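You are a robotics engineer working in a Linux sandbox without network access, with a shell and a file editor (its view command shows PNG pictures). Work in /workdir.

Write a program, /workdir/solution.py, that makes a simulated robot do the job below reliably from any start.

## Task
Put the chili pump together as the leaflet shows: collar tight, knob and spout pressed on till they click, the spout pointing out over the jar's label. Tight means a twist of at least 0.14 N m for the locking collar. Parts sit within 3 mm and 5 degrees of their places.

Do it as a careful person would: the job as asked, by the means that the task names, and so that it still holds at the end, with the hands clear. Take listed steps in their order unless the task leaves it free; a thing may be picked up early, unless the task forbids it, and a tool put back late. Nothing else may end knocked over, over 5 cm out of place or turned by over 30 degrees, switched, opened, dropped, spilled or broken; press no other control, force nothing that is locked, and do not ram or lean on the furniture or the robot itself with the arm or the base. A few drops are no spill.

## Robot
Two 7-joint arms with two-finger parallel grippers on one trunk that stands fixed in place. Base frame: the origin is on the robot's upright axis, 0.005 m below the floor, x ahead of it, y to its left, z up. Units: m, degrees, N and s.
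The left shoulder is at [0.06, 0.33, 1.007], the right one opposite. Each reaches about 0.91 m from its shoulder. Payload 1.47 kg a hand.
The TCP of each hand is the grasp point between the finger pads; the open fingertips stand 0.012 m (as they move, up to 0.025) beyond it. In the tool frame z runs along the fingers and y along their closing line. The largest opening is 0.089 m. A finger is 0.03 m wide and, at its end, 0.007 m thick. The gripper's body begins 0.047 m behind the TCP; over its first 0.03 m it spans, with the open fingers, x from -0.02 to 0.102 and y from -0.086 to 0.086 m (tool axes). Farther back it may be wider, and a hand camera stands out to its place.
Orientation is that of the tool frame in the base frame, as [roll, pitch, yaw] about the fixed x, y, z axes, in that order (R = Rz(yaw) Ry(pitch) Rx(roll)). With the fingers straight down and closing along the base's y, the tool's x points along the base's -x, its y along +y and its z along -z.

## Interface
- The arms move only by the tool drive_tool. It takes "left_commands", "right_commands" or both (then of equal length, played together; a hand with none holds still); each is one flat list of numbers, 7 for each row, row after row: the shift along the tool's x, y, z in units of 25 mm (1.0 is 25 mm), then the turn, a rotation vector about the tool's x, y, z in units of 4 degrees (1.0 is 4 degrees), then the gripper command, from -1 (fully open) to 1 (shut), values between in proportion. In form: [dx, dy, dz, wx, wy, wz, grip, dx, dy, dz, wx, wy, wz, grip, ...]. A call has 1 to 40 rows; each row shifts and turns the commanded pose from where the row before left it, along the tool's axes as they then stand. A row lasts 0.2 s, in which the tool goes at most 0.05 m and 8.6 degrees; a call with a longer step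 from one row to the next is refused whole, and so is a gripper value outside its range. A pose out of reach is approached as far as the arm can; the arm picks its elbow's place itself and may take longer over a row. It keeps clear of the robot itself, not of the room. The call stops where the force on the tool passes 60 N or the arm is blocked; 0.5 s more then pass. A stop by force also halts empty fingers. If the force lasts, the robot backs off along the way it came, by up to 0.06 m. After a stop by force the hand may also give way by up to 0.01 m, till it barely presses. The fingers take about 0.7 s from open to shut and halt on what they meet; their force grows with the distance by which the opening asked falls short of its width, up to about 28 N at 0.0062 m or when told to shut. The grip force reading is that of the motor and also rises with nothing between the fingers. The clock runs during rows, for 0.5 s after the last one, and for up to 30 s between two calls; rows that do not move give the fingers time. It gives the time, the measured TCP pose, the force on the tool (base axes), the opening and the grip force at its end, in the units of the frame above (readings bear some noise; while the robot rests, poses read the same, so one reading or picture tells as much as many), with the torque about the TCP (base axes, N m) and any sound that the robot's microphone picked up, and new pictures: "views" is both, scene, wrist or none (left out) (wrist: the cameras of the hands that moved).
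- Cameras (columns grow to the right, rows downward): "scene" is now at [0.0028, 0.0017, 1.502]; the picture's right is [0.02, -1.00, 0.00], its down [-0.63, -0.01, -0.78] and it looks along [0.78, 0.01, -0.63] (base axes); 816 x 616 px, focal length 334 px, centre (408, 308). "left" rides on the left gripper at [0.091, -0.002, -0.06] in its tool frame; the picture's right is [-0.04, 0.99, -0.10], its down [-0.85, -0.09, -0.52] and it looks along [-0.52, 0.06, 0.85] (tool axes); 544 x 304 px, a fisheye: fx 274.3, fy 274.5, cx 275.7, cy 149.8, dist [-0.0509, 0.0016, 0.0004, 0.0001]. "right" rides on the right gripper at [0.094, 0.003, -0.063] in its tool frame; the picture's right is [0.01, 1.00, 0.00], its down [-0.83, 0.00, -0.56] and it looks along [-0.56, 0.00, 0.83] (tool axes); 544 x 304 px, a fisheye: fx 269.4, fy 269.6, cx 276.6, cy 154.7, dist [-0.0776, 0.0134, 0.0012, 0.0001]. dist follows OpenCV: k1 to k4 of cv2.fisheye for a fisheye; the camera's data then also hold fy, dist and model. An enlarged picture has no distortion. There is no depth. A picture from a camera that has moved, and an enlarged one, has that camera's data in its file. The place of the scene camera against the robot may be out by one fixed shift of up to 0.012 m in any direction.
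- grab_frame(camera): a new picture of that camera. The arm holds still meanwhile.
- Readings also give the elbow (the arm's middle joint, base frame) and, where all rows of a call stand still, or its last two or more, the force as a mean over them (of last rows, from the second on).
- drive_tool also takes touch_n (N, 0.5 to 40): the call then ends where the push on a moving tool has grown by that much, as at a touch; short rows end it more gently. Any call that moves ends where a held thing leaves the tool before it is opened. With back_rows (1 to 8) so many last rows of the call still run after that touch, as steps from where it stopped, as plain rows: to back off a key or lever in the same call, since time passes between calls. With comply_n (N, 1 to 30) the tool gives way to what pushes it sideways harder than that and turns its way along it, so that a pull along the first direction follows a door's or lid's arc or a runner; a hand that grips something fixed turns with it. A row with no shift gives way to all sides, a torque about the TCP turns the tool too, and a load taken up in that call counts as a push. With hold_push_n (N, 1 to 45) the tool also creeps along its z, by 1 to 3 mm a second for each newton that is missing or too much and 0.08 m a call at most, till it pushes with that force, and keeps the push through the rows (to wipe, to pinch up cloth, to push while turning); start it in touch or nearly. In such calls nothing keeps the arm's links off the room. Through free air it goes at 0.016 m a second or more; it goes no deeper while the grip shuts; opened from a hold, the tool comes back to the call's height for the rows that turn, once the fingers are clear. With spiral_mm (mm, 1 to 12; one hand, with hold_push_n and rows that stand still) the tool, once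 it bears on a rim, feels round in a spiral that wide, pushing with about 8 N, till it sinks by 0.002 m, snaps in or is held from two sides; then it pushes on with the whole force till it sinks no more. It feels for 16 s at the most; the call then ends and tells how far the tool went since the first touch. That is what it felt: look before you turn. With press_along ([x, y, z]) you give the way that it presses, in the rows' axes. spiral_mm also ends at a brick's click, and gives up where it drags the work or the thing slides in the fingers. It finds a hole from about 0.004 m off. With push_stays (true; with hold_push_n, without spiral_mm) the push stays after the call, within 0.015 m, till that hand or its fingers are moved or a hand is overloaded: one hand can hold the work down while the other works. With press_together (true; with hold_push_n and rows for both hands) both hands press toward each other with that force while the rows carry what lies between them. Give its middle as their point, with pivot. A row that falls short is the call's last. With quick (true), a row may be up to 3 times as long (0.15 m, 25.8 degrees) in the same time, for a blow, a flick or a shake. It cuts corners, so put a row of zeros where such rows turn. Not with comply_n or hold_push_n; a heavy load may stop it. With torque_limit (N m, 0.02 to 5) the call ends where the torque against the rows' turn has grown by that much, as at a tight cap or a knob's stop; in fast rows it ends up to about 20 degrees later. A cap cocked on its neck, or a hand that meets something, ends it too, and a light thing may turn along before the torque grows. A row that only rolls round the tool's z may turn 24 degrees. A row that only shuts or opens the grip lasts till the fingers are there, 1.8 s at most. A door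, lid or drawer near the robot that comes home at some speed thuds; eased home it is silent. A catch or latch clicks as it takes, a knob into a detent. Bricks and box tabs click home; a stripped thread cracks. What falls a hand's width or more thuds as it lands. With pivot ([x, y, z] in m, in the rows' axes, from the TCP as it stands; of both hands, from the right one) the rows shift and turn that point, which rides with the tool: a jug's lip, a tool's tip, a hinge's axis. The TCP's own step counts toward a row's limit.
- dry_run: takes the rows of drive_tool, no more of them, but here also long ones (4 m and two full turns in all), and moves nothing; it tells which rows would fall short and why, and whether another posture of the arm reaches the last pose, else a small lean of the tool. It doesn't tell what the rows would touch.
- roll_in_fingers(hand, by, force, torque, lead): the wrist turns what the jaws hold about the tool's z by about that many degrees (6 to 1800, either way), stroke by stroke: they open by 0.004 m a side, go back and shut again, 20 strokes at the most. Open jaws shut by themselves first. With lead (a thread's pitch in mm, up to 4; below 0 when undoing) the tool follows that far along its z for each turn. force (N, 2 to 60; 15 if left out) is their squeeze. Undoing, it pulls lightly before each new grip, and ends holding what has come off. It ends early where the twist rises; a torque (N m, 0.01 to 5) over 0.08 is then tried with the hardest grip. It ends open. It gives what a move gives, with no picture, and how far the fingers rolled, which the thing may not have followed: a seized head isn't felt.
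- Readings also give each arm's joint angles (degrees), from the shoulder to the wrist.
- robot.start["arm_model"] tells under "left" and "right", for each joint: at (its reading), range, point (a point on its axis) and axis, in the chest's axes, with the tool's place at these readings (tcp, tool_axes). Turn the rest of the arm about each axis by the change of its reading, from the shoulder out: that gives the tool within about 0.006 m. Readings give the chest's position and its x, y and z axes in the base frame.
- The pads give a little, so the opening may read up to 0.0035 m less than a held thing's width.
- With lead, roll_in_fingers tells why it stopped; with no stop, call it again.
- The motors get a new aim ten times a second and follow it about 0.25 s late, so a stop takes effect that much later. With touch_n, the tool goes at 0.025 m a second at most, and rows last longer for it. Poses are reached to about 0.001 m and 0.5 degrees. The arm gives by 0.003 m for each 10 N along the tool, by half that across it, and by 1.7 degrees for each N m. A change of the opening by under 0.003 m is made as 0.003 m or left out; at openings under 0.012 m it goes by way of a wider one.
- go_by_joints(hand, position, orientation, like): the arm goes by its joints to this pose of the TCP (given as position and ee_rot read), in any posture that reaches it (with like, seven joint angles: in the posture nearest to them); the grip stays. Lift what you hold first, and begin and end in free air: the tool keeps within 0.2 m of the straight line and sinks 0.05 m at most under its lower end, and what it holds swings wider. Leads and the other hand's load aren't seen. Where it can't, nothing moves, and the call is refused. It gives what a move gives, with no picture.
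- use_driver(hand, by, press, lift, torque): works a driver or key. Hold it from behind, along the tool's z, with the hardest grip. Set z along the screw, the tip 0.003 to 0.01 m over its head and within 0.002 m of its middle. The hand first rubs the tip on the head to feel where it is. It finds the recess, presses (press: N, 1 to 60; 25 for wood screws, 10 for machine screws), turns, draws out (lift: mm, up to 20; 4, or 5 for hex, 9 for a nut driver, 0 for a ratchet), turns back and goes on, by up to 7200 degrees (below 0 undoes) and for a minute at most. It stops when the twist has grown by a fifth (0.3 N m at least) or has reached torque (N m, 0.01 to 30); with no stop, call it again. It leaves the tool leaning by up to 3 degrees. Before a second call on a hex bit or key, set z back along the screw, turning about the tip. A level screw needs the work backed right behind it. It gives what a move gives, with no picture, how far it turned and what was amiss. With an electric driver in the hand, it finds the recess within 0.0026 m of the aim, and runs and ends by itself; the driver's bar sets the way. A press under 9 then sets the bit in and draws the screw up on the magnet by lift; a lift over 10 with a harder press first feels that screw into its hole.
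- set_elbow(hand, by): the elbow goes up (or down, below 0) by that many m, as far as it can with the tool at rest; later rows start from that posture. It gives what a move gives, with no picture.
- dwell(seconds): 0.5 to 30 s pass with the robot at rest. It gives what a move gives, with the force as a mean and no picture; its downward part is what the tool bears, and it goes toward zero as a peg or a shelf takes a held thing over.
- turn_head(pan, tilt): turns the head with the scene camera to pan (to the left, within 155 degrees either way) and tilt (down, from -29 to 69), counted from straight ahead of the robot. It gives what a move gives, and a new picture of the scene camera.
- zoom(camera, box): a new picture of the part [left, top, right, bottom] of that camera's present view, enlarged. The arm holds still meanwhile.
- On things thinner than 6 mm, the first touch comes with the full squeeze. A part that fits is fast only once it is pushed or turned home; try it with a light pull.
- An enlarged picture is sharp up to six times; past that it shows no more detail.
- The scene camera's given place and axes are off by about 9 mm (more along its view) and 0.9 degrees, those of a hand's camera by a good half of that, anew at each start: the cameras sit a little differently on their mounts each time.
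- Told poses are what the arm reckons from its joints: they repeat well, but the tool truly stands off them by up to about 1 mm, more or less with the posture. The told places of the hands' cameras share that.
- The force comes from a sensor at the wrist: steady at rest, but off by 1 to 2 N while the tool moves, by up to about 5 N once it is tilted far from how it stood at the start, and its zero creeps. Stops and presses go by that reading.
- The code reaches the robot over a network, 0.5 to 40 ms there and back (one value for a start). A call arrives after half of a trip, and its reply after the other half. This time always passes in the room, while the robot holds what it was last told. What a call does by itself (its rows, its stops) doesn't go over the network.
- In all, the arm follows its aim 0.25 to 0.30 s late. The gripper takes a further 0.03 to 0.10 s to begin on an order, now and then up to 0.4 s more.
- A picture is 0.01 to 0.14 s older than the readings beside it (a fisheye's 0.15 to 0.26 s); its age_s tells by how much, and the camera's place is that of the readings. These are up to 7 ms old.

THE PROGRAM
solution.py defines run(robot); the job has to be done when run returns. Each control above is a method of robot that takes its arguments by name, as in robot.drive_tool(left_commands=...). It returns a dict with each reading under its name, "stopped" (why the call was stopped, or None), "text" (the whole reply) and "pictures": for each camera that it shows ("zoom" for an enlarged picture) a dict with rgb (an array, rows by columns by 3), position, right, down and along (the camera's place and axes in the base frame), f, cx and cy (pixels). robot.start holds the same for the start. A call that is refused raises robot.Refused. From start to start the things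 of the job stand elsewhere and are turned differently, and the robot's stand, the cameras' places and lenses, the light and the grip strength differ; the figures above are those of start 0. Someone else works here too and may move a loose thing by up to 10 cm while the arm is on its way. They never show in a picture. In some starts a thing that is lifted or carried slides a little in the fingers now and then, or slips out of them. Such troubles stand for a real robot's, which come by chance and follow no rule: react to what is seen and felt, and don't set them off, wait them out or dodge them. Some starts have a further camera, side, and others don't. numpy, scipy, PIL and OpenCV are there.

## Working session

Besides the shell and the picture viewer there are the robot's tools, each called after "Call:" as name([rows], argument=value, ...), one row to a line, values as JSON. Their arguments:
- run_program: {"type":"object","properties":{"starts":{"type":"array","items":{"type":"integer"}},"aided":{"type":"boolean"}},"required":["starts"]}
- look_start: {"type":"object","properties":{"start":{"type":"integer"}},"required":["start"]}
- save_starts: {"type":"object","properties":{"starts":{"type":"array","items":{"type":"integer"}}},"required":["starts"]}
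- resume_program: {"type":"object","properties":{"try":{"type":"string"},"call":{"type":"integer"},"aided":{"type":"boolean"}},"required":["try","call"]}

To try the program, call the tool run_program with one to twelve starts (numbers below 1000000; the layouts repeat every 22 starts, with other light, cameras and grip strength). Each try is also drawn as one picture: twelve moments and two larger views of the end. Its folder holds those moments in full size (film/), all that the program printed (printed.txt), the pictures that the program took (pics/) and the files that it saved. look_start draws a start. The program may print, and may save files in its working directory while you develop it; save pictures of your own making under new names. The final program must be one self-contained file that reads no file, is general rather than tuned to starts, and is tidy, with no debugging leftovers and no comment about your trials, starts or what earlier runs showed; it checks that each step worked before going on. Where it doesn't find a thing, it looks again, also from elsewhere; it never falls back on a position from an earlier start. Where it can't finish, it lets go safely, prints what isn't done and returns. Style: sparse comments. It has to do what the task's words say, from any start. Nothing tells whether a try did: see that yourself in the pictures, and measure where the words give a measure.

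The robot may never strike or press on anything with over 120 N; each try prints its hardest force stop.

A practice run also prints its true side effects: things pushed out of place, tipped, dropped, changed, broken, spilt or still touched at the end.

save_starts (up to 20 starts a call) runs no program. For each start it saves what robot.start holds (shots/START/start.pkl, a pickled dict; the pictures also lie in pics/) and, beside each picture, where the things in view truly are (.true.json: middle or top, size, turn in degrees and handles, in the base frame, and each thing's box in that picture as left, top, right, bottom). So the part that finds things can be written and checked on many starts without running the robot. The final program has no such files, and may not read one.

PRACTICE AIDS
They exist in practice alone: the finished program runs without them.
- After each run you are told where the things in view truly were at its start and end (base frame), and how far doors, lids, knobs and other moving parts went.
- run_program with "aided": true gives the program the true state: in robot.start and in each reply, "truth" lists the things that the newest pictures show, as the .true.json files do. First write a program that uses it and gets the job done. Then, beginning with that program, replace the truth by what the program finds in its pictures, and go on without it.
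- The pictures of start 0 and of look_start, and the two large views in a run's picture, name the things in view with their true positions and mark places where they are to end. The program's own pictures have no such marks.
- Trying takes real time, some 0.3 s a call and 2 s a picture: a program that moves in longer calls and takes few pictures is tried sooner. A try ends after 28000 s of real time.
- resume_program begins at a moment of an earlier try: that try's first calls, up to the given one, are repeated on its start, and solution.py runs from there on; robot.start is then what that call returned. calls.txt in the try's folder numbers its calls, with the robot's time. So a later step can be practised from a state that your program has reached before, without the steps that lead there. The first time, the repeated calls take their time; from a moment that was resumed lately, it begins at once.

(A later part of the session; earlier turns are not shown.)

```bash
cd /workdir; wc -l src/*.py dev/*.py; cat dev/mk.sh dev/l.sh
```

```text
   253 src/a_geom.py
   112 src/b_shapes.py
   134 src/c_fit.py
    96 src/d_search.py
    82 src/e_arm.py
    86 src/f_world.py
   240 src/g_plan.py
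   126 src/h_rig.py
   189 src/i_eyes.py
   458 src/j_job.py
    69 dev/debug.py
    15 dev/e1.py
    27 dev/e2.py
    23 dev/e3.py
    28 dev/e4.py
     8 dev/e5.py
    37 dev/e6.py
    64 dev/e7.py
    24 dev/fing.py
    51 dev/fing2.py
   114 dev/geo.py
    33 dev/lib.py
    14 dev/mont.py
    44 dev/t1.py
    23 dev/t2.py
    10 dev/tab.py
    80 dev/xb2.py
    80 dev/xbase.py
  2520 total
#!/bin/bash
cd /workdir; if [ "$1" = final ]; then cat src/*.py > solution.py; else cat src/*.py dev/debug.py $@ > solution.py; fi; python -m py_compile solution.py; wc -l solution.py
#!/bin/bash
# l.sh start : log of the newest run of that start
cat $(ls -d /workdir/runs/*_start$1 | tail -1)/log.txt
```

```bash
cd /workdir; cat src/a_geom.py src/b_shapes.py src/c_fit.py
```

```text
"""Assembles the chili pump: body, plunger, collar, knob and spout, in the leaflet's order.

Parts are found by matching their outlines in the pictures, and every move is checked
against a model of the arms and of what was seen. Units: metres, degrees, newtons.
"""
import contextlib
import copy
import functools
import itertools

import cv2
import numpy as np
from scipy.linalg import block_diag
from scipy.spatial import ConvexHull
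from scipy.spatial.transform import Rotation

UP = np.array([0.0, 0.0, 1.0])


# ---------------------------------------------------------------- poses

def pose(rot=None, at=(0, 0, 0)):
    T = np.eye(4)
    T[:3, 3] = at
    if rot is not None:
        T[:3, :3] = rot
    return T


def shift(x=0.0, y=0.0, z=0.0):
    return pose(at=(x, y, z))


def turn(axis, degrees):
    c, s = np.cos(np.radians(degrees)), np.sin(np.radians(degrees))
    i, j = {'x': (1, 2), 'y': (2, 0), 'z': (0, 1)}[axis]
    T = np.eye(4)
    T[i, i], T[i, j], T[j, i], T[j, j] = c, -s, s, c
    return T


def spins(degrees):
    return np.array([turn('z', a) for a in degrees])


def inv(T):
    return np.linalg.inv(T)


def apply(T, points):
    """The points as placed by one pose, or by each of many."""
    return np.asarray(points) @ np.swapaxes(T[..., :3, :3], -1, -2) + (T[:3, 3] if T.ndim == 2 else T[..., None, :3, 3])


def norm(v):
    return np.sqrt(np.sum(np.square(v), axis=-1))


def unit(v):
    return np.asarray(v) / (norm(v)[..., None] + 1e-12)


def wrap(degrees):
    return (degrees + 180) % 360 - 180


def heading(v):
    return np.degrees(np.arctan2(v[1], v[0]))


def angle(a, b):
    return np.degrees(np.arccos(np.clip(np.sum(unit(a) * unit(b), axis=-1), -1, 1)))


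def rotation(vector):
    return Rotation.from_rotvec(vector).as_matrix()


def rotvec(R):
    return Rotation.from_matrix(R).as_rotvec()


def swing(a, b):
    """The shortest rotation vector that takes direction a to direction b."""
    return unit(np.cross(a, b)) * np.radians(angle(a, b))


def nudged(T, step):
    return pose(rotation(step[3:]) @ T[:3, :3], T[:3, 3] + step[:3])


def offset(T, origin):
    return np.r_[T[:3, 3] - origin[:3, 3], rotvec(T[:3, :3] @ origin[:3, :3].T)]


def levelled(T):
    return pose(rotation(swing(T[:3, 2], UP)) @ T[:3, :3], T[:3, 3])


# ---------------------------------------------------------------- shapes

class Shape:
    """Boxes and cylinders, with sample points of the edges that a camera can see on them."""

    def __init__(self, spacing):
        self.spacing = spacing
        self.frames = np.zeros((0, 4, 4))
        self.halves = np.zeros((0, 3))
        self.round = np.zeros(0, bool)
        self.edges = np.zeros((0, 7))  # point, direction, signed radius of a limb about it

    def solid(self, T, half, is_round=False):
        self.frames = np.concatenate([self.frames, [inv(T)]])
        self.halves = np.vstack([self.halves, half])
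        self.round = np.append(self.round, is_round)
        return self

    def line(self, a, b, radius=0.0):
        a, b = np.array(a, float), np.array(b, float)
        n = max(1, round(norm(b - a) / self.spacing))
        rows = [[*(a + (b - a) * (i + 0.5) / n), *unit(b - a), radius] for i in range(n)]
        self.edges = np.vstack([self.edges, rows])
        return self

    def ring(self, radius, z, x=0.0, y=0.0):
        turns = np.linspace(0, 2 * np.pi, max(12, round(2 * np.pi * radius / self.spacing)), endpoint=False)
        rows = [[x + radius * c, y + radius * s, z, -s, c, 0, 0] for c, s in zip(np.cos(turns), np.sin(turns))]
        self.edges = np.vstack([self.edges, rows])
        return self

    def rectangle(self, half_x, half_y, z, y=0.0, corner=0.003):
        for s in (-1, 1):
            self.line((s * half_x, y - half_y + corner, z), (s * half_x, y + half_y - corner, z))
            self.line((corner - half_x, y + s * half_y, z), (half_x - corner, y + s * half_y, z))
        return self

    def block(self, xs, ys, zs):
        ends = np.array([xs, ys, zs], float)
        return self.solid(shift(*ends.mean(1)), np.ptp(ends, axis=1) / 2)

    def rod(self, a, b, radius, outline=True):
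        a, b = np.array(a, float), np.array(b, float)
        self.solid(pose(rotation(swing(UP, b - a)), (a + b) / 2), [radius, radius, norm(b - a) / 2], True)
        return self.line(a, b, radius).line(a, b, -radius) if outline else self

    def drum(self, radius, low, high, x=0.0, y=0.0):
        return self.rod((x, y, low), (x, y, high), radius).ring(radius, low, x, y).ring(radius, high, x, y)

    def joined(self, other, T):
        both = copy.copy(self)
        both.frames = np.concatenate([self.frames, other.frames @ inv(T)])
        both.halves, both.round = np.vstack([self.halves, other.halves]), np.append(self.round, other.round)
        edges = np.c_[apply(T, other.edges[:, :3]), other.edges[:, 3:6] @ T[:3, :3].T, other.edges[:, 6]]
        both.edges = np.vstack([self.edges, edges])
        return both

    def local(self, points):
        return points @ self.frames[:, :3, :3].transpose(0, 2, 1) + self.frames[:, None, :3, 3]

    def distance(self, points):
        """Signed distance of points, given in the shape's frame."""
        p = np.abs(self.local(points))
        p[self.round, :, 0] = np.hypot(p[self.round, :, 0], p[self.round, :, 1])
        p[self.round, :, 1] = -1
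        p -= self.halves[:, None]
        return (norm(np.maximum(p, 0)) + np.minimum(p.max(-1), 0)).min(0)

    def hides(self, points, eye, grow):
        p = self.local(points)
        d = self.local(eye[None]) - p
        d[np.abs(d) < 1e-9] = 1e-9
        half = np.maximum(self.halves + grow, 1e-4)[:, None]
        near, far = (-np.sign(d) * half - p) / d, (np.sign(d) * half - p) / d
        flat_p, flat_d = p[self.round, :, :2], d[self.round, :, :2]
        a, b = (flat_d ** 2).sum(-1), (flat_p * flat_d).sum(-1)
        root = np.sqrt(np.maximum(b * b - a * ((flat_p ** 2).sum(-1) - half[self.round, :, 0] ** 2), 0))
        near[self.round, :, :2] = ((-b - root) / a)[..., None]
        far[self.round, :, :2] = ((-b + root) / a)[..., None]
        return (np.minimum(far.min(-1), 1) > np.maximum(near.max(-1), 0)).any(0)

    def outline(self, eye):
        """Edge points as seen from the eye; those of round limbs move to the silhouette."""
        points, along, radius = self.edges[:, :3], self.edges[:, 3:6], self.edges[:, 6:]
        toward = eye - points
        toward -= along * (toward * along).sum(1, keepdims=True)
        sine = np.minimum(np.abs(radius) / (norm(toward)[:, None] + 1e-9), 1)
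        toward = unit(toward)
        return points + np.abs(radius) * sine * toward + radius * np.sqrt(1 - sine ** 2) * np.cross(along, toward)

    def skin(self, spacing):
        """Points all over the surface."""
        found = []
        for frame, half, is_round in zip(self.frames, self.halves, self.round):
            xs, ys, zs = (np.linspace(-h, h, int(np.ceil(2 * h / spacing)) + 1) for h in half)
            if is_round:
                turns = np.linspace(0, 2 * np.pi, max(8, int(2 * np.pi * half[0] / spacing)), endpoint=False)
                p = [(half[0] * np.cos(a), half[0] * np.sin(a), z) for a in turns for z in zs]
                p = np.array(p + [(0, 0, -half[2]), (0, 0, half[2])])
            else:
                p = np.array(list(itertools.product(xs, ys, zs)))
                p = p[(np.abs(p) > half - 1e-9).any(1)]
            found.append(apply(inv(frame), p))
        found = np.vstack(found)
        return found[self.distance(found) > -0.001]

    def hull(self):
        return self.skin(1)

    def middle(self):
        return (self.hull.min(0) + self.hull.max(0)) / 2

    def radius(self):
        return norm(self.hull - self.middle).max()

    def points(self):
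        return self.skin(0.003 + self.radius / 8)


class Thing:
    """A shape at a pose, with how far that pose may be off (x, y, z, then degrees about them)."""

    def __init__(self, name, shape, T, doubt=(0.01, 0.01, 0.01, 10, 10, 10)):
        self.name, self.shape, self.pose, self.doubt = name, shape, T, doubt
        self.doubt_axes = np.eye(3)

    @property
    def at(self):
        return self.pose[:3, 3]

    @property
    def middle(self):
        return self.point(self.shape.middle)

    def point(self, local):
        return apply(self.pose, local)

    def stiffness(self):
        axes = np.kron(np.eye(2), self.doubt_axes) / (np.r_[self.doubt[:3], np.radians(self.doubt[3:])] + 1e-6)
        return axes @ axes.T

    def distance(self, points):
        return self.shape.distance(apply(inv(self.pose), points))

    def hides(self, points, eye, grow):
        back = inv(self.pose)
        hidden = norm(np.cross(unit(points - eye), self.middle - eye)) < 1.1 * self.shape.radius
        if hidden.any():
            hidden[hidden] = self.shape.hides(apply(back, points[hidden]), apply(back, eye), grow)
        return hidden


# Each part's frame has z up as assembled. The label, the nipple and the spout lie toward -y.
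JAR_HEIGHT = 0.125
LIP, PLATE_UNDER, PLATE_TOP, BARREL_TOP = 0.103, 0.109, 0.112, 0.162
BARREL_Y, NIPPLE_Y = 0.025, -0.035
NIPPLE_FOOT, NIPPLE_TOP = 0.117, 0.130
BOARD_HALF, BOARD_TOP = (0.125, 0.09), 0.010
BOARD_PEGS = ((0.0175, 0.028, 0.020, 0.045), (0.0058, 0.026, 0.095, 0.050), (0.005, 0.034, 0.095, -0.015))
ORDER = ('body', 'plunger', 'collar', 'knob', 'spout')
ROUND = ('plunger', 'collar', 'knob')
ON_ITS_SIDE = [turn('y', 99), turn('y', -99)]  # how the spout lies
# The body's place is given against the jar, the others' against the body.
SEATS = {'body': shift(z=JAR_HEIGHT - PLATE_UNDER), 'plunger': shift(0, BARREL_Y, PLATE_TOP),
         'collar': shift(0, BARREL_Y, 0.149), 'knob': shift(0, BARREL_Y, 0.200), 'spout': shift(0, NIPPLE_Y, NIPPLE_FOOT)}
# How far above its place a part begins to enter.
ENTRY = {'body': PLATE_UNDER, 'plunger': 0.050, 'collar': 0.063, 'knob': 0.012, 'spout': 0.013}
SPOUT_PATH = np.array([(0, y, z) for y, z in [
    (0, 24), (0, 44.3), (-1.1, 49.3), (-4.1, 53.3), (-8.5, 55.8), (-13.5, 56.2),
    (-53.4, 51.1), (-57.1, 50), (-60.1, 47.9), (-62.4, 45), (-63.7, 41.5), (-66, 30)]]) / 1000


def jar_shape():
    shape = Shape(0.003).block((-0.048, 0.048), (-0.068, 0.068), (0, 0.003))
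    shape.rectangle(0.0498, 0.0698, 0.1245, corner=0.006).rectangle(0.0479, 0.0679, 0.1245, corner=0.006)
    shape.rectangle(0.05, 0.07, 0.0005, corner=0.006)
    for s in (-1, 1):
        shape.block((s * 0.0498, s * 0.0479), (-0.067, 0.067), (0, 0.1245))
        shape.block((-0.047, 0.047), (s * 0.0698, s * 0.0679), (0, 0.1245))
        for t in (-1, 1):
            shape.rod((s * 0.045, t * 0.065, 0.003), (s * 0.045, t * 0.065, 0.122), 0.005)
    return shape


def body_shape():
    shape = Shape(0.004).block((-0.0277, 0.0277), (-0.0517, 0.0477), (0, 0.0137))
    shape.rectangle(0.0277, 0.0497, 0.0005, -0.002).rectangle(0.0277, 0.0497, 0.0137, -0.002)
    shape.rod((0, BARREL_Y, 0.014), (0, BARREL_Y, LIP), 0.016).rod((0, NIPPLE_Y, 0.014), (0, NIPPLE_Y, LIP), 0.007)
    shape.block((-0.046, 0.046), (-0.066, 0.066), (LIP, PLATE_UNDER))
    shape.block((-0.0517, 0.0517), (-0.0717, 0.0717), (PLATE_UNDER + 0.0003, PLATE_TOP - 0.0003))
    shape.rectangle(0.0517, 0.0717, PLATE_UNDER + 0.0003).rectangle(0.0517, 0.0717, PLATE_TOP - 0.0003)
    shape.spacing = 0.002
    shape.drum(0.016, PLATE_TOP, BARREL_TOP, 0, BARREL_Y).ring(0.0128, BARREL_TOP, 0, BARREL_Y)
    shape.spacing = 0.0015
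    shape.drum(0.011, PLATE_TOP, NIPPLE_FOOT, 0, NIPPLE_Y)
    shape.rod((0, NIPPLE_Y, NIPPLE_FOOT), (0, NIPPLE_Y, NIPPLE_TOP - 0.001), 0.006)
    return shape.ring(0.006, NIPPLE_FOOT, 0, NIPPLE_Y).ring(0.0057, NIPPLE_TOP, 0, NIPPLE_Y)


def plunger_shape():
    shape = Shape(0.002).drum(0.012, 0.0005, 0.010).drum(0.012, 0.042, 0.045)
    shape.rod((0, 0, 0.010), (0, 0, 0.042), 0.0085, False)
    return shape.rod((0, 0, 0.045), (0, 0, 0.099), 0.004).ring(0.0036, 0.0996)


def collar_shape():
    return Shape(0.002).drum(0.022, 0, 0.019).ring(0.0046, 0.019).ring(0.017, 0)


def knob_shape():
    return Shape(0.002).drum(0.018, 0, 0.0175).rod((0, 0, 0.0175), (0, 0, 0.022), 0.011, False).ring(0.005, 0)


def spout_shape():
    shape = Shape(0.002).drum(0.011, 0, 0.020).ring(0.0077, 0).rod((0, 0, 0.02), (0, 0, 0.024), 0.006, False)
    for a, b in zip(SPOUT_PATH, SPOUT_PATH[1:]):
        shape.rod(a, b, 0.00495)
    return shape


def board_shape():
    shape = Shape(0.006).block((-0.1245, 0.1245), (-0.0895, 0.0895), (0, BOARD_TOP - 0.0003))
    shape.rectangle(0.1245, 0.0895, BOARD_TOP - 0.0003, corner=0.006).rectangle(0.125, 0.09, 0.0005, corner=0.006)
    shape.spacing = 0.003
    for radius, top, x, y in BOARD_PEGS:
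        shape.drum(radius, BOARD_TOP, top, x, y)
    return shape


def leaflet_shape():
    shape = Shape(0.008).block((-0.21, 0.21), (0.002, 0.19), (0, 0.002))
    sheet = shift(z=0.002) @ turn('x', 60)
    shape.solid(sheet @ shift(0, 0.151, -0.002), (0.21, 0.151, 0.002))
    for x, top in ((-0.21, 0.302), (-0.105, 0.27), (0, 0.27), (0.105, 0.27), (0.21, 0.302)):
        shape.line(*apply(sheet, [(x, 0, 0), (x, top, 0)]))
    for y in (0, 0.302):
        shape.line(*apply(sheet, [(-0.21, y, 0), (0.21, y, 0)]))
    return shape.line((0.21, 0, 0.002), (0.21, 0.19, 0.002)).line((-0.21, 0.19, 0.002), (0.21, 0.19, 0.002))


def fingertip(width):
    """How far the fingertips stand beyond the TCP: they swing on links as they close."""
    return np.sqrt(0.055 ** 2 - (width / 2 - 0.009) ** 2) - 0.030


def finger_outline(width):
    shape, tip = Shape(0.0011), fingertip(width)
    for s in (-1, 1):
        pad, plate, back = s * width / 2, s * (width / 2 + 0.00691), s * (width / 2 + 0.01391)
        shape.block((-0.014, 0.015), (pad + s * 0.0003, plate), (tip - 0.044, tip - 0.0015))
        shape.line((-0.01434, pad, tip - 0.036), (-0.01434, pad, tip - 0.006))
        shape.line((-0.011, pad, tip - 0.00036), (0.011, pad, tip - 0.00036))
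        shape.line((0.01607, plate, tip - 0.014), (0.01607, plate, tip - 0.004))
        shape.line((0.015, pad + s * 0.0025, tip - 0.0003), (0.015, pad + s * 0.006, tip - 0.0003))
        shape.line((0.008, back, tip - 0.028), (0.008, back, tip - 0.012))
        shape.line((0.007, pad + s * 0.010, tip - 0.0092), (0.007, pad + s * 0.0135, tip - 0.0092))
    return shape


SHAPES = {'jar': jar_shape(), 'body': body_shape(), 'plunger': plunger_shape(), 'collar': collar_shape(),
          'knob': knob_shape(), 'spout': spout_shape(), 'board': board_shape(), 'leaflet': leaflet_shape()}
SHAPES['pump'] = SHAPES['jar'].joined(SHAPES['body'], SEATS['body'])


# ---------------------------------------------------------------- fitting shapes to pictures

class View:
    """A picture without distortion. Views from one stand share a camera, whose pose may be refined."""

    def __init__(self, picture, camera):
        self.rgb = np.ascontiguousarray(picture['rgb'])
        self.f = picture['f']
        self.centre = np.array([picture['cx'], picture['cy']]) - 0.5
        self.size = np.array(self.rgb.shape[1::-1])
        self.camera = camera
        self.screens = []  # the robot's own parts that may be in the way
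        self.marks = []  # things whose place is known for sure
        self.blurs = {}

    def blurred(self, sigma):
        if sigma not in self.blurs:
            self.blurs[sigma] = cv2.GaussianBlur(np.sqrt(self.rgb.astype(np.float32) + 10) * 22, (0, 0), sigma)
        return self.blurs[sigma]

    def project(self, points):
        p = (np.asarray(points) - self.camera.at) @ self.camera.pose[:3, :3]
        depth = np.maximum(p[..., 2], 1e-4)
        return p[..., :2] / depth[..., None] * self.f + self.centre, depth

    def rays(self, pixels):
        flat = (np.asarray(pixels) - self.centre) / self.f
        return np.concatenate([flat, np.ones_like(flat[..., :1])], -1) @ self.camera.pose[:3, :3].T

    def on_level(self, pixels, z):
        rays = self.rays(pixels)
        return self.camera.at + rays * ((z - self.camera.at[2]) / np.minimum(rays[..., 2], -1e-3))[..., None]

    def holds(self, pixels, margin=3):
        return ((pixels > margin) & (pixels < self.size - 1 - margin)).all(-1)

    def sample(self, image, pixels):
        count = pixels.size // 2
        maps = np.resize(pixels.astype(np.float32), (count // 256 + 1, 256, 2))
        got = cv2.remap(image, maps, None, cv2.INTER_LINEAR, borderMode=cv2.BORDER_REPLICATE)
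        return got.reshape(-1, *image.shape[2:])[:count].reshape(pixels.shape[:-1] + image.shape[2:])

    def visible(self, points, things):
        points = points[self.holds(self.project(points)[0])]
        for thing in [*things, *self.screens]:
            points = points[~thing.hides(points, self.camera.at, -0.0002)]
        return points

    def trace(self, thing, others=()):
        """The thing's visible edge points: their numbers, places, pixels, picture normals and depths."""
        eye = apply(inv(thing.pose), self.camera.at)
        local = thing.shape.outline(eye)
        points = thing.point(local)
        pixels, depth = self.project(points)
        along = self.project(points + 1e-4 * thing.shape.edges[:, 3:6] @ thing.pose[:3, :3].T)[0] - pixels
        keep = np.flatnonzero(self.holds(pixels) & (norm(along) > 0.25e-4 * self.f / depth))
        keep = keep[~thing.shape.hides(local[keep], eye, -0.0003)]
        for other in [*others, *self.screens]:
            if other.name != thing.name and len(keep):
                keep = keep[~other.hides(points[keep], self.camera.at, -0.0002)]
        return keep, points[keep], pixels[keep], unit(along[keep])[:, ::-1] * [1, -1], depth[keep]

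    def edges_near(self, pixels, normals, reach):
        """The four strongest edges that cross each normal within reach: offsets (pixels) and strengths."""
        step = 1 if reach < 16 else 2 if reach < 48 else 4
        ticks = np.arange(-int(reach / step) - 3, int(reach / step) + 4) * step
        along = normals[:, None, None, ::-1] * [1, -1] * (np.arange(-2, 3) * 1.5 * step)[:, None, None]
        grid = pixels[:, None, None] + along + normals[:, None, None] * ticks[:, None]
        strip = self.sample(self.blurred(0.7 * step), grid)
        across = norm(strip[:, :, 2:].mean(1) - strip[:, :, :-2].mean(1))
        askew = norm(strip[:, 3:, 1:-1].mean(1) - strip[:, :2, 1:-1].mean(1)) / 2.25
        left, mid, right = across[:, :-2], across[:, 1:-1], across[:, 2:]
        strength = mid ** 2 / (mid ** 2 + 8 ** 2) * (1 + mid / (mid + 60)) / 1.5
        strength *= (mid > left) & (mid >= right) & (mid > 3)
        strength *= np.exp(-(askew[:, 1:-1] / (0.45 * mid + 0.5)) ** 2)
        place = ticks[2:-2] + step * 0.5 * (right - left) / np.maximum(2 * mid - left - right, 1e-6)
        best = np.argsort(-strength, axis=1)[:, :4]
        strength = np.take_along_axis(strength, best, 1)
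        return np.take_along_axis(place, best, 1) * (strength > 0), strength

    def support(self, thing, others=()):
        """How many edge points of the thing should show, and how many of them do."""
        _, _, pixels, normals, depth = self.trace(thing, others)
        if not len(pixels):
            return np.zeros(2)
        tolerance = 0.8 + 0.0004 * self.f / np.median(depth)
        place, strength = self.edges_near(pixels, normals, tolerance + 2)
        return np.array([len(pixels), np.minimum((strength * (np.abs(place) < tolerance)).max(1) / 0.35, 1).sum()])


def agreement(thing, views, others=()):
    expected, met = sum(view.support(thing, others) for view in views)
    return met / (expected + 8)


def fit(things, views, reaches=(0.008, 0.004, 0.002, 0.001), others=()):
    """Moves things and cameras, as far as their doubts allow, till the outlines lie on the pictures' edges."""
    free = list(things) + list({id(view.camera): view.camera for view in views}.values())
    column = {id(item): 6 * k for k, item in enumerate(free)}
    priors = [item.pose for item in free]
    stiffness = block_diag(*[item.stiffness() for item in free])
    for reach in reaches:
        rows = []
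        for view, thing in [(view, thing) for view in views for thing in [*things, *view.marks]]:
            _, points, pixels, normals, depth = view.trace(thing, [*things, *others])
            if len(points) < 6:
                continue
            scale = view.f / np.median(depth)
            place, strength = view.edges_near(pixels, normals, reach * scale + 1.5)
            slant = ((pixels - view.centre) * normals).sum(1) / view.f
            slope = np.c_[normals, -slant] @ view.camera.pose[:3, :3].T * (view.f / depth)[:, None]
            jacobian = np.zeros((len(points), 6 * len(free)))
            for item, sign in ((thing, 1), (view.camera, -1)):
                if id(item) in column:
                    k = column[id(item)]
                    jacobian[:, k:k + 6] = sign * np.c_[slope, np.cross(points - item.at, slope)]
            rows.append((jacobian, place, strength, np.full(len(points), scale)))
        if not rows:
            return
        jacobian, place, strength, scale = (np.concatenate(part) for part in zip(*rows))
        drift = np.concatenate([offset(item.pose, prior) for item, prior in zip(free, priors)])
        step = np.zeros_like(drift)
        for share in (0.7, 0.7, 0.5, 0.5, 0.35, 0.35, 0.25, 0.25):
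            width = (reach * scale + 1.5) * share
            likely = strength * np.exp(-0.5 * ((place - (jacobian @ step)[:, None]) / width[:, None]) ** 2)
            total = likely.sum(1)
            target = (likely * place).sum(1) / (total + 1e-9)
            weight = total / (total + 0.25) / (2 * width) ** 2
            step = np.linalg.solve(jacobian.T @ (jacobian * weight[:, None]) + stiffness,
                                   jacobian.T @ (weight * target) - stiffness @ drift)
        for k, item in enumerate(free):
            item.pose = nudged(item.pose, step[6 * k:6 * k + 6])
```

```bash
cd /workdir; cat src/d_search.py src/e_arm.py src/f_world.py
```

```text
# ---------------------------------------------------------------- searching pictures

def edge_maps(view, spread):
    """For eight directions, stacked: how near each pixel is to an edge of that direction."""
    image = view.blurred(max(0.8, round(spread / 4, 1)))
    dx, dy = cv2.Sobel(image, -1, 1, 0), cv2.Sobel(image, -1, 0, 1)
    xx, yy, xy = (dx * dx).sum(-1), (dy * dy).sum(-1), (dx * dy).sum(-1)
    size, direction = np.sqrt(xx + yy), 0.5 * np.arctan2(2 * xy, xx - yy)
    floor = max(2.5 * np.percentile(size, 35), 8)
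    thin = cv2.Canny(dx.astype(np.int16), dy.astype(np.int16), 0.5 * floor, floor, L2gradient=True) > 0
    strength = thin * size ** 2 / (size ** 2 + floor ** 2)
    maps = []
    for k in range(8):
        near = (strength * (np.abs(np.cos(direction - k * np.pi / 8)) > 0.945)).astype(np.float32)
        for i in range(int(np.ceil(spread))):
            near = np.maximum(near, cv2.dilate(near, None) * np.float32(1 - 0.6 / spread))
        maps.append(near)
    return np.vstack([np.pad((maps[k] - 0.4 * maps[k - 4])[1:-1, 1:-1], 1) for k in range(8)])


def match(view, maps, thing, moves):
    """How well the thing's outline meets edges after each of these shifts."""
    _, points, _, normals, _ = view.trace(thing)
    if len(points) < 12:
        return np.zeros(len(moves))
    some = slice(None, None, 1 + len(points) // 110)
    layer = np.round(np.arctan2(normals[some, 1], normals[some, 0]) / np.pi * 8) % 8 * view.size[1]
    axes = view.camera.pose[:3, :3] * [view.f, view.f, 1]
    x, y, z = (np.add.outer(a, b, dtype=np.float32)
               for a, b in zip((moves @ axes).T, ((points[some] - view.camera.at) @ axes).T))
    rows = np.clip(y / z + np.float32(view.centre[1]), 0, int(view.size[1]) - 1) + layer.astype(np.float32)
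    return cv2.remap(maps, x / z + np.float32(view.centre[0]), rows, cv2.INTER_NEAREST).mean(1)


def best_shift(pairs, span, step):
    """The one shift that best lays each thing's outline on the edges in its view."""
    moves = np.array(list(itertools.product(np.arange(-span, span + step / 2, step), repeat=3)))
    total = 0
    for view, thing in pairs:
        spread = np.clip(1.5 * step * view.f / norm(thing.at - view.camera.at), 2, 20)
        total += match(view, edge_maps(view, spread), thing, moves)
    return moves[np.argmax(total)]


def resting(shape, T):
    """The turned shape with its middle over the origin and its lowest point at height zero."""
    return shift(*-apply(T, shape.middle)[:2], -apply(T, shape.points)[:, 2].min()) @ T


def search_step(shape):
    return 0.002 + 0.035 * shape.radius


def search(view, name, tilts, spots, count=8):
    """The likeliest poses of a thing that rests at one of the spots, tilted in one of these ways."""
    if not len(spots):
        return []
    shape, step = SHAPES[name], search_step(SHAPES[name])
    scale = view.f / np.median(view.project(spots)[1])
    maps = edge_maps(view, np.clip(1.1 * step * scale, 2, 14))
    busy = cv2.blur(maps.reshape(8, -1, view.size[0]).max(0), (int(1.5 * shape.radius * scale) + 1,) * 2)
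    spots = spots[view.sample(busy, view.project(spots + 0.4 * shape.radius * UP)[0]) > 0.15]
    groups = np.unique(np.floor(spots[:, :2] * scale / view.f / 0.2), axis=0, return_inverse=True)[1].ravel()
    found = []
    for tilt in tilts:
        is_round = name in ROUND and abs(tilt[2, 2]) > 0.99
        turns = 1 if is_round else 2 * round(0.55 * np.pi * shape.radius / step)
        for yaw in np.linspace(0, 360, turns, endpoint=False)[:turns // 2 if name == 'jar' else None]:
            stance = resting(shape, turn('z', yaw) @ tilt)
            for near in (spots[groups == group] for group in np.unique(groups)):
                scores = match(view, maps, Thing(name, shape, shift(*near.mean(0)) @ stance), near - near.mean(0))
                for _ in range(4 if is_round else 1):
                    best = scores.argmax()
                    found.append((scores[best], shift(*near[best]) @ stance))
                    scores = scores * (norm(near - near[best]) > 0.012)
    kept = []
    for score, T in sorted(found, key=lambda item: -item[0])[:40 * count]:
        if len(kept) < count and score > 0.1 and all(gap(name, T, other) > 3 * step for other in kept):
            kept.append(T)
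    return kept


def gap(name, A, B):
    """How far the ends of a thing lie apart in two poses."""
    ends = np.array([(0, 0, 1), (0, 0, -1)] + ([] if name in ROUND else [(0, 1, 0), (0, -1, 0)]))
    ends = SHAPES[name].middle * (UP if name in ROUND else 1) + 0.8 * SHAPES[name].radius * ends
    return norm(apply(A, ends) - apply(B, ends)).max()


def colours(view, white):
    """Masks of the blue, the red and the dark pixels."""
    r, g, b = (cv2.blur(view.rgb, (3, 3)) / white + 0.05).transpose(2, 0, 1)
    blue, red = b > 1.4 * r, r > 1.7 * g
    return {'blue': blue, 'red': red, 'dark': (np.maximum(r, b) < 0.75) & ~red}


# ---------------------------------------------------------------- arms

OPEN = 0.089
DOWN = turn('x', 180)


class Gripper:
    """The gripper at one opening. Its housing is to keep more distance from things than its fingers."""

    def __init__(self, width):
        self.shape, half, tip = Shape(1), width / 2, fingertip(width)
        for s in (-1, 1):
            self.shape.block((-0.015, 0.015), (s * half, s * (half + 0.007)), (tip - 0.045, tip))
            self.shape.block((-0.009, 0.009), (s * half, s * (half + 0.014)), (tip - 0.045, tip - 0.009))
        fingers = self.shape.skin(0.0076)
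        for s in (-1, 1):
            self.shape.block((-0.017, 0.017), (s * (half + 0.004), s * (half + 0.028)), (-0.05, tip - 0.042))
        self.shape.block((-0.012, 0.012), (-half - 0.042, half + 0.042), (-0.085, -0.045))
        self.shape.block((-0.024, 0.024), (-0.055, 0.055), (-0.08, -0.047))
        self.shape.block((-0.06, 0.038), (-0.052, 0.052), (-0.15, -0.078))
        self.screen = copy.copy(self.shape)
        self.shape.block((0.078, 0.114), (-0.022, 0.022), (-0.088, -0.048))
        self.shape.rod((0.095, 0, -0.085), (0.04, 0, -0.135), 0.015, False).rod((0, 0, -0.15), (0, 0, -0.29), 0.046, False)
        housing = self.shape.skin(0.022)
        self.points = np.vstack([fingers, housing[housing[:, 2] < tip - 0.0455]])
        self.corners = self.shape.skin(0.15)


@functools.lru_cache(None)
def gripper(millimetres):
    return Gripper(millimetres / 1000)


class Arm:
    """What an arm can reach with its elbow up, reckoned from the robot's own model of it."""

    def __init__(self, name, start):
        model = start['arm_model'][name]
        chest = pose(np.transpose(start['chest axes']), start['chest position'])
        points, axes = np.array(model['point']), np.array(model['axis'])
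        along = unit(model['tcp'] - points[6])
        self.name, self.shoulder = name, apply(chest, points[1])
        self.upper, self.fore = norm(points[3] - points[1]), norm(points[4] - points[3])
        self.length, self.crank = (model['tcp'] - points[4]) @ along, norm(np.cross(points[6] - points[4], along))
        self.kink = np.arcsin(norm(np.cross(axes[4], unit(points[4] - points[3]))))
        self.roll_sign = np.sign(axes[6] @ along)
        side = np.sign(self.shoulder[1])
        self.rest = shift(*self.shoulder + (0.28, 0, 0.14)) @ turn('z', side * 140) @ DOWN

    def posture(self, tools):
        """For tool poses: elbow, wrist, stretch (1 is straight), and the last three joints' angles."""
        along = tools[..., :3, 2]
        hub = tools[..., :3, 3] - self.length * along - self.shoulder
        forearm = unit(hub) - 0.4 * UP
        for _ in range(4):
            outward = unit(forearm - along * (forearm * along).sum(-1, keepdims=True))
            wrist = hub - self.crank * outward
            span, line, level = norm(wrist)[..., None], unit(wrist), unit(np.cross(UP, wrist))
            rise = np.cross(line, level)
            part = np.clip((span ** 2 + self.upper ** 2 - self.fore ** 2) / (2 * span), -self.upper, self.upper)
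            height = np.sqrt(self.upper ** 2 - part ** 2)
            dip = np.arctan2(height, span - part) + self.kink
            forearm = line * np.cos(dip) - rise * np.sin(dip)
        roll = np.degrees(np.arctan2(-(tools[..., :3, 1] * outward).sum(-1), (tools[..., :3, 0] * outward).sum(-1)))
        return (self.shoulder + line * part + rise * height, self.shoulder + wrist, span[..., 0] / (self.upper + self.fore),
                angle(np.cross(forearm, along), level), angle(forearm, along), roll)

    def strain(self, tools, slack=0):
        """A cost for each tool pose, infinite where it is out of reach. Slack (0 to 1) uses up the margins."""
        _, _, stretch, twist, bend, roll = self.posture(tools)
        cost = ((np.maximum(stretch - 0.92, 0) / 0.07) ** 2 + (twist / 150) ** 2 + (np.maximum(40 - bend, 0) / 25) ** 2
                + (roll / 190) ** 4 + (angle(tools[..., :3, 2], -UP) / 55) ** 2)
        fine = ((0.45 < stretch) & (stretch < 0.982 + 0.012 * slack) & (twist < 110 + 15 * slack)
                & (bend > 18 - 8 * slack) & (bend < 135 + 10 * slack) & (np.abs(roll) < 152 + 16 * slack))
        return np.where(fine, cost, np.inf)

    def links(self, tool, elbow):
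        wrist = self.posture(tool)[1]
        shape = Shape(1).rod(self.shoulder, elbow, 0.07, False).rod(elbow, wrist + 0.06 * unit(wrist - elbow), 0.07, False)
        return Thing(self.name + ' arm', shape, np.eye(4))


# ---------------------------------------------------------------- what is where

class Trouble(Exception):
    pass


def make(name, T):
    return Thing(name, SHAPES[name], T)


def inside(outline, points):
    """How far points lie inside a convex outline, seen from above."""
    return -(points[..., :2] @ outline[:, :2].T + outline[:, 2]).max(-1)


class World:
    def __init__(self):
        self.things = {}
        self.fitted = []  # the parts that sit in their places
        self.level = self.table = self.room = None

    def besides(self, *names):
        return [thing for thing in self.things.values() if thing.name not in names]

    def seat(self, name):
        return self.things['jar' if name == 'body' else 'body'].pose @ SEATS[name]

    def reseat(self):
        for name in self.fitted[1:]:
            self.things[name] = make(name, self.seat(name))

    def misfit(self, name):
        """How the part stands against its place: sideways, too high, tilted, turned."""
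        T = inv(self.seat(name)) @ self.things[name].pose
        probe = UP * (PLATE_UNDER if name == 'body' else 0.005)
        away = apply(T, probe) - probe
        return norm(away[:2]), away[2], angle(T[:3, 2], UP), 0 if name in ROUND else heading(T[:3, 0])

    def entered(self, name):
        sideways, high, tilt, yaw = self.misfit(name)
        if name == 'body':
            return sideways < 0.02 and -0.006 < high < 0.03 and abs(yaw) < 30
        return sideways < 0.006 and -0.006 < high < ENTRY[name] - 0.003 and tilt < 20

    def rise(self, name):
        """How far above its place a part has to be brought before it is lowered."""
        return self.misfit(name)[1] + 0.004 if self.entered(name) else ENTRY[name] + 0.016

    def clearance(self, points, things):
        flat = points.reshape(-1, 3)
        free = np.full(len(flat), 0.05)
        if self.room is not None:
            free = np.minimum.reduce([free, flat[:, 2] - self.level, inside(self.room, flat) + 0.03])
        for thing in things:
            near = norm(flat - thing.middle) < thing.shape.radius + 0.05
            free[near] = np.minimum(free[near], thing.distance(flat[near]))
        return free.reshape(points.shape[:-1])

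    def hand_clearance(self, tools, points, things):
        margin = np.clip((-points[:, 2] - 0.02) / 6, 0, 0.015)
        return (self.clearance(apply(tools, points), things) - margin).min(-1)

    def ground(self, centre, radius, step):
        """A grid of spots on the table and on the board."""
        ticks = np.arange(-radius, radius, step)
        spots = np.stack(np.meshgrid(centre[0] + ticks, centre[1] + ticks, [self.level]), -1).reshape(-1, 3)
        spots = spots[inside(self.table, spots) > -0.02]
        spots[:, 2] += BOARD_TOP * (self.past_board(spots) < 0)
        return spots

    def past_board(self, spots):
        return (np.abs(apply(inv(self.things['board'].pose), spots)[:, :2]) - BOARD_HALF).max(1)

    def free_spots(self, name):
        """Flat spots with room for a part, and how much room is to spare at each."""
        footprint = {'body': 0.06, 'spout': 0.052}.get(name, 0.024)
        spots = self.ground(self.things['board'].at, 0.5, 0.015)
        room = np.minimum(inside(self.table, spots) - 0.03, 3 * (np.abs(self.past_board(spots)) - footprint) + footprint)
        for thing, height in itertools.product(self.besides(name, 'board'), (0.01, 0.11)):
            room = np.minimum(room, thing.distance(spots + height * UP) - 0.035 * (name == 'body'))
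        for radius, _, x, y in BOARD_PEGS:
            room = np.minimum(room, norm(spots - self.things['board'].point((x, y, BOARD_TOP))) - radius)
        room -= footprint
        return spots[room > 0.015], room[room > 0.015]
```

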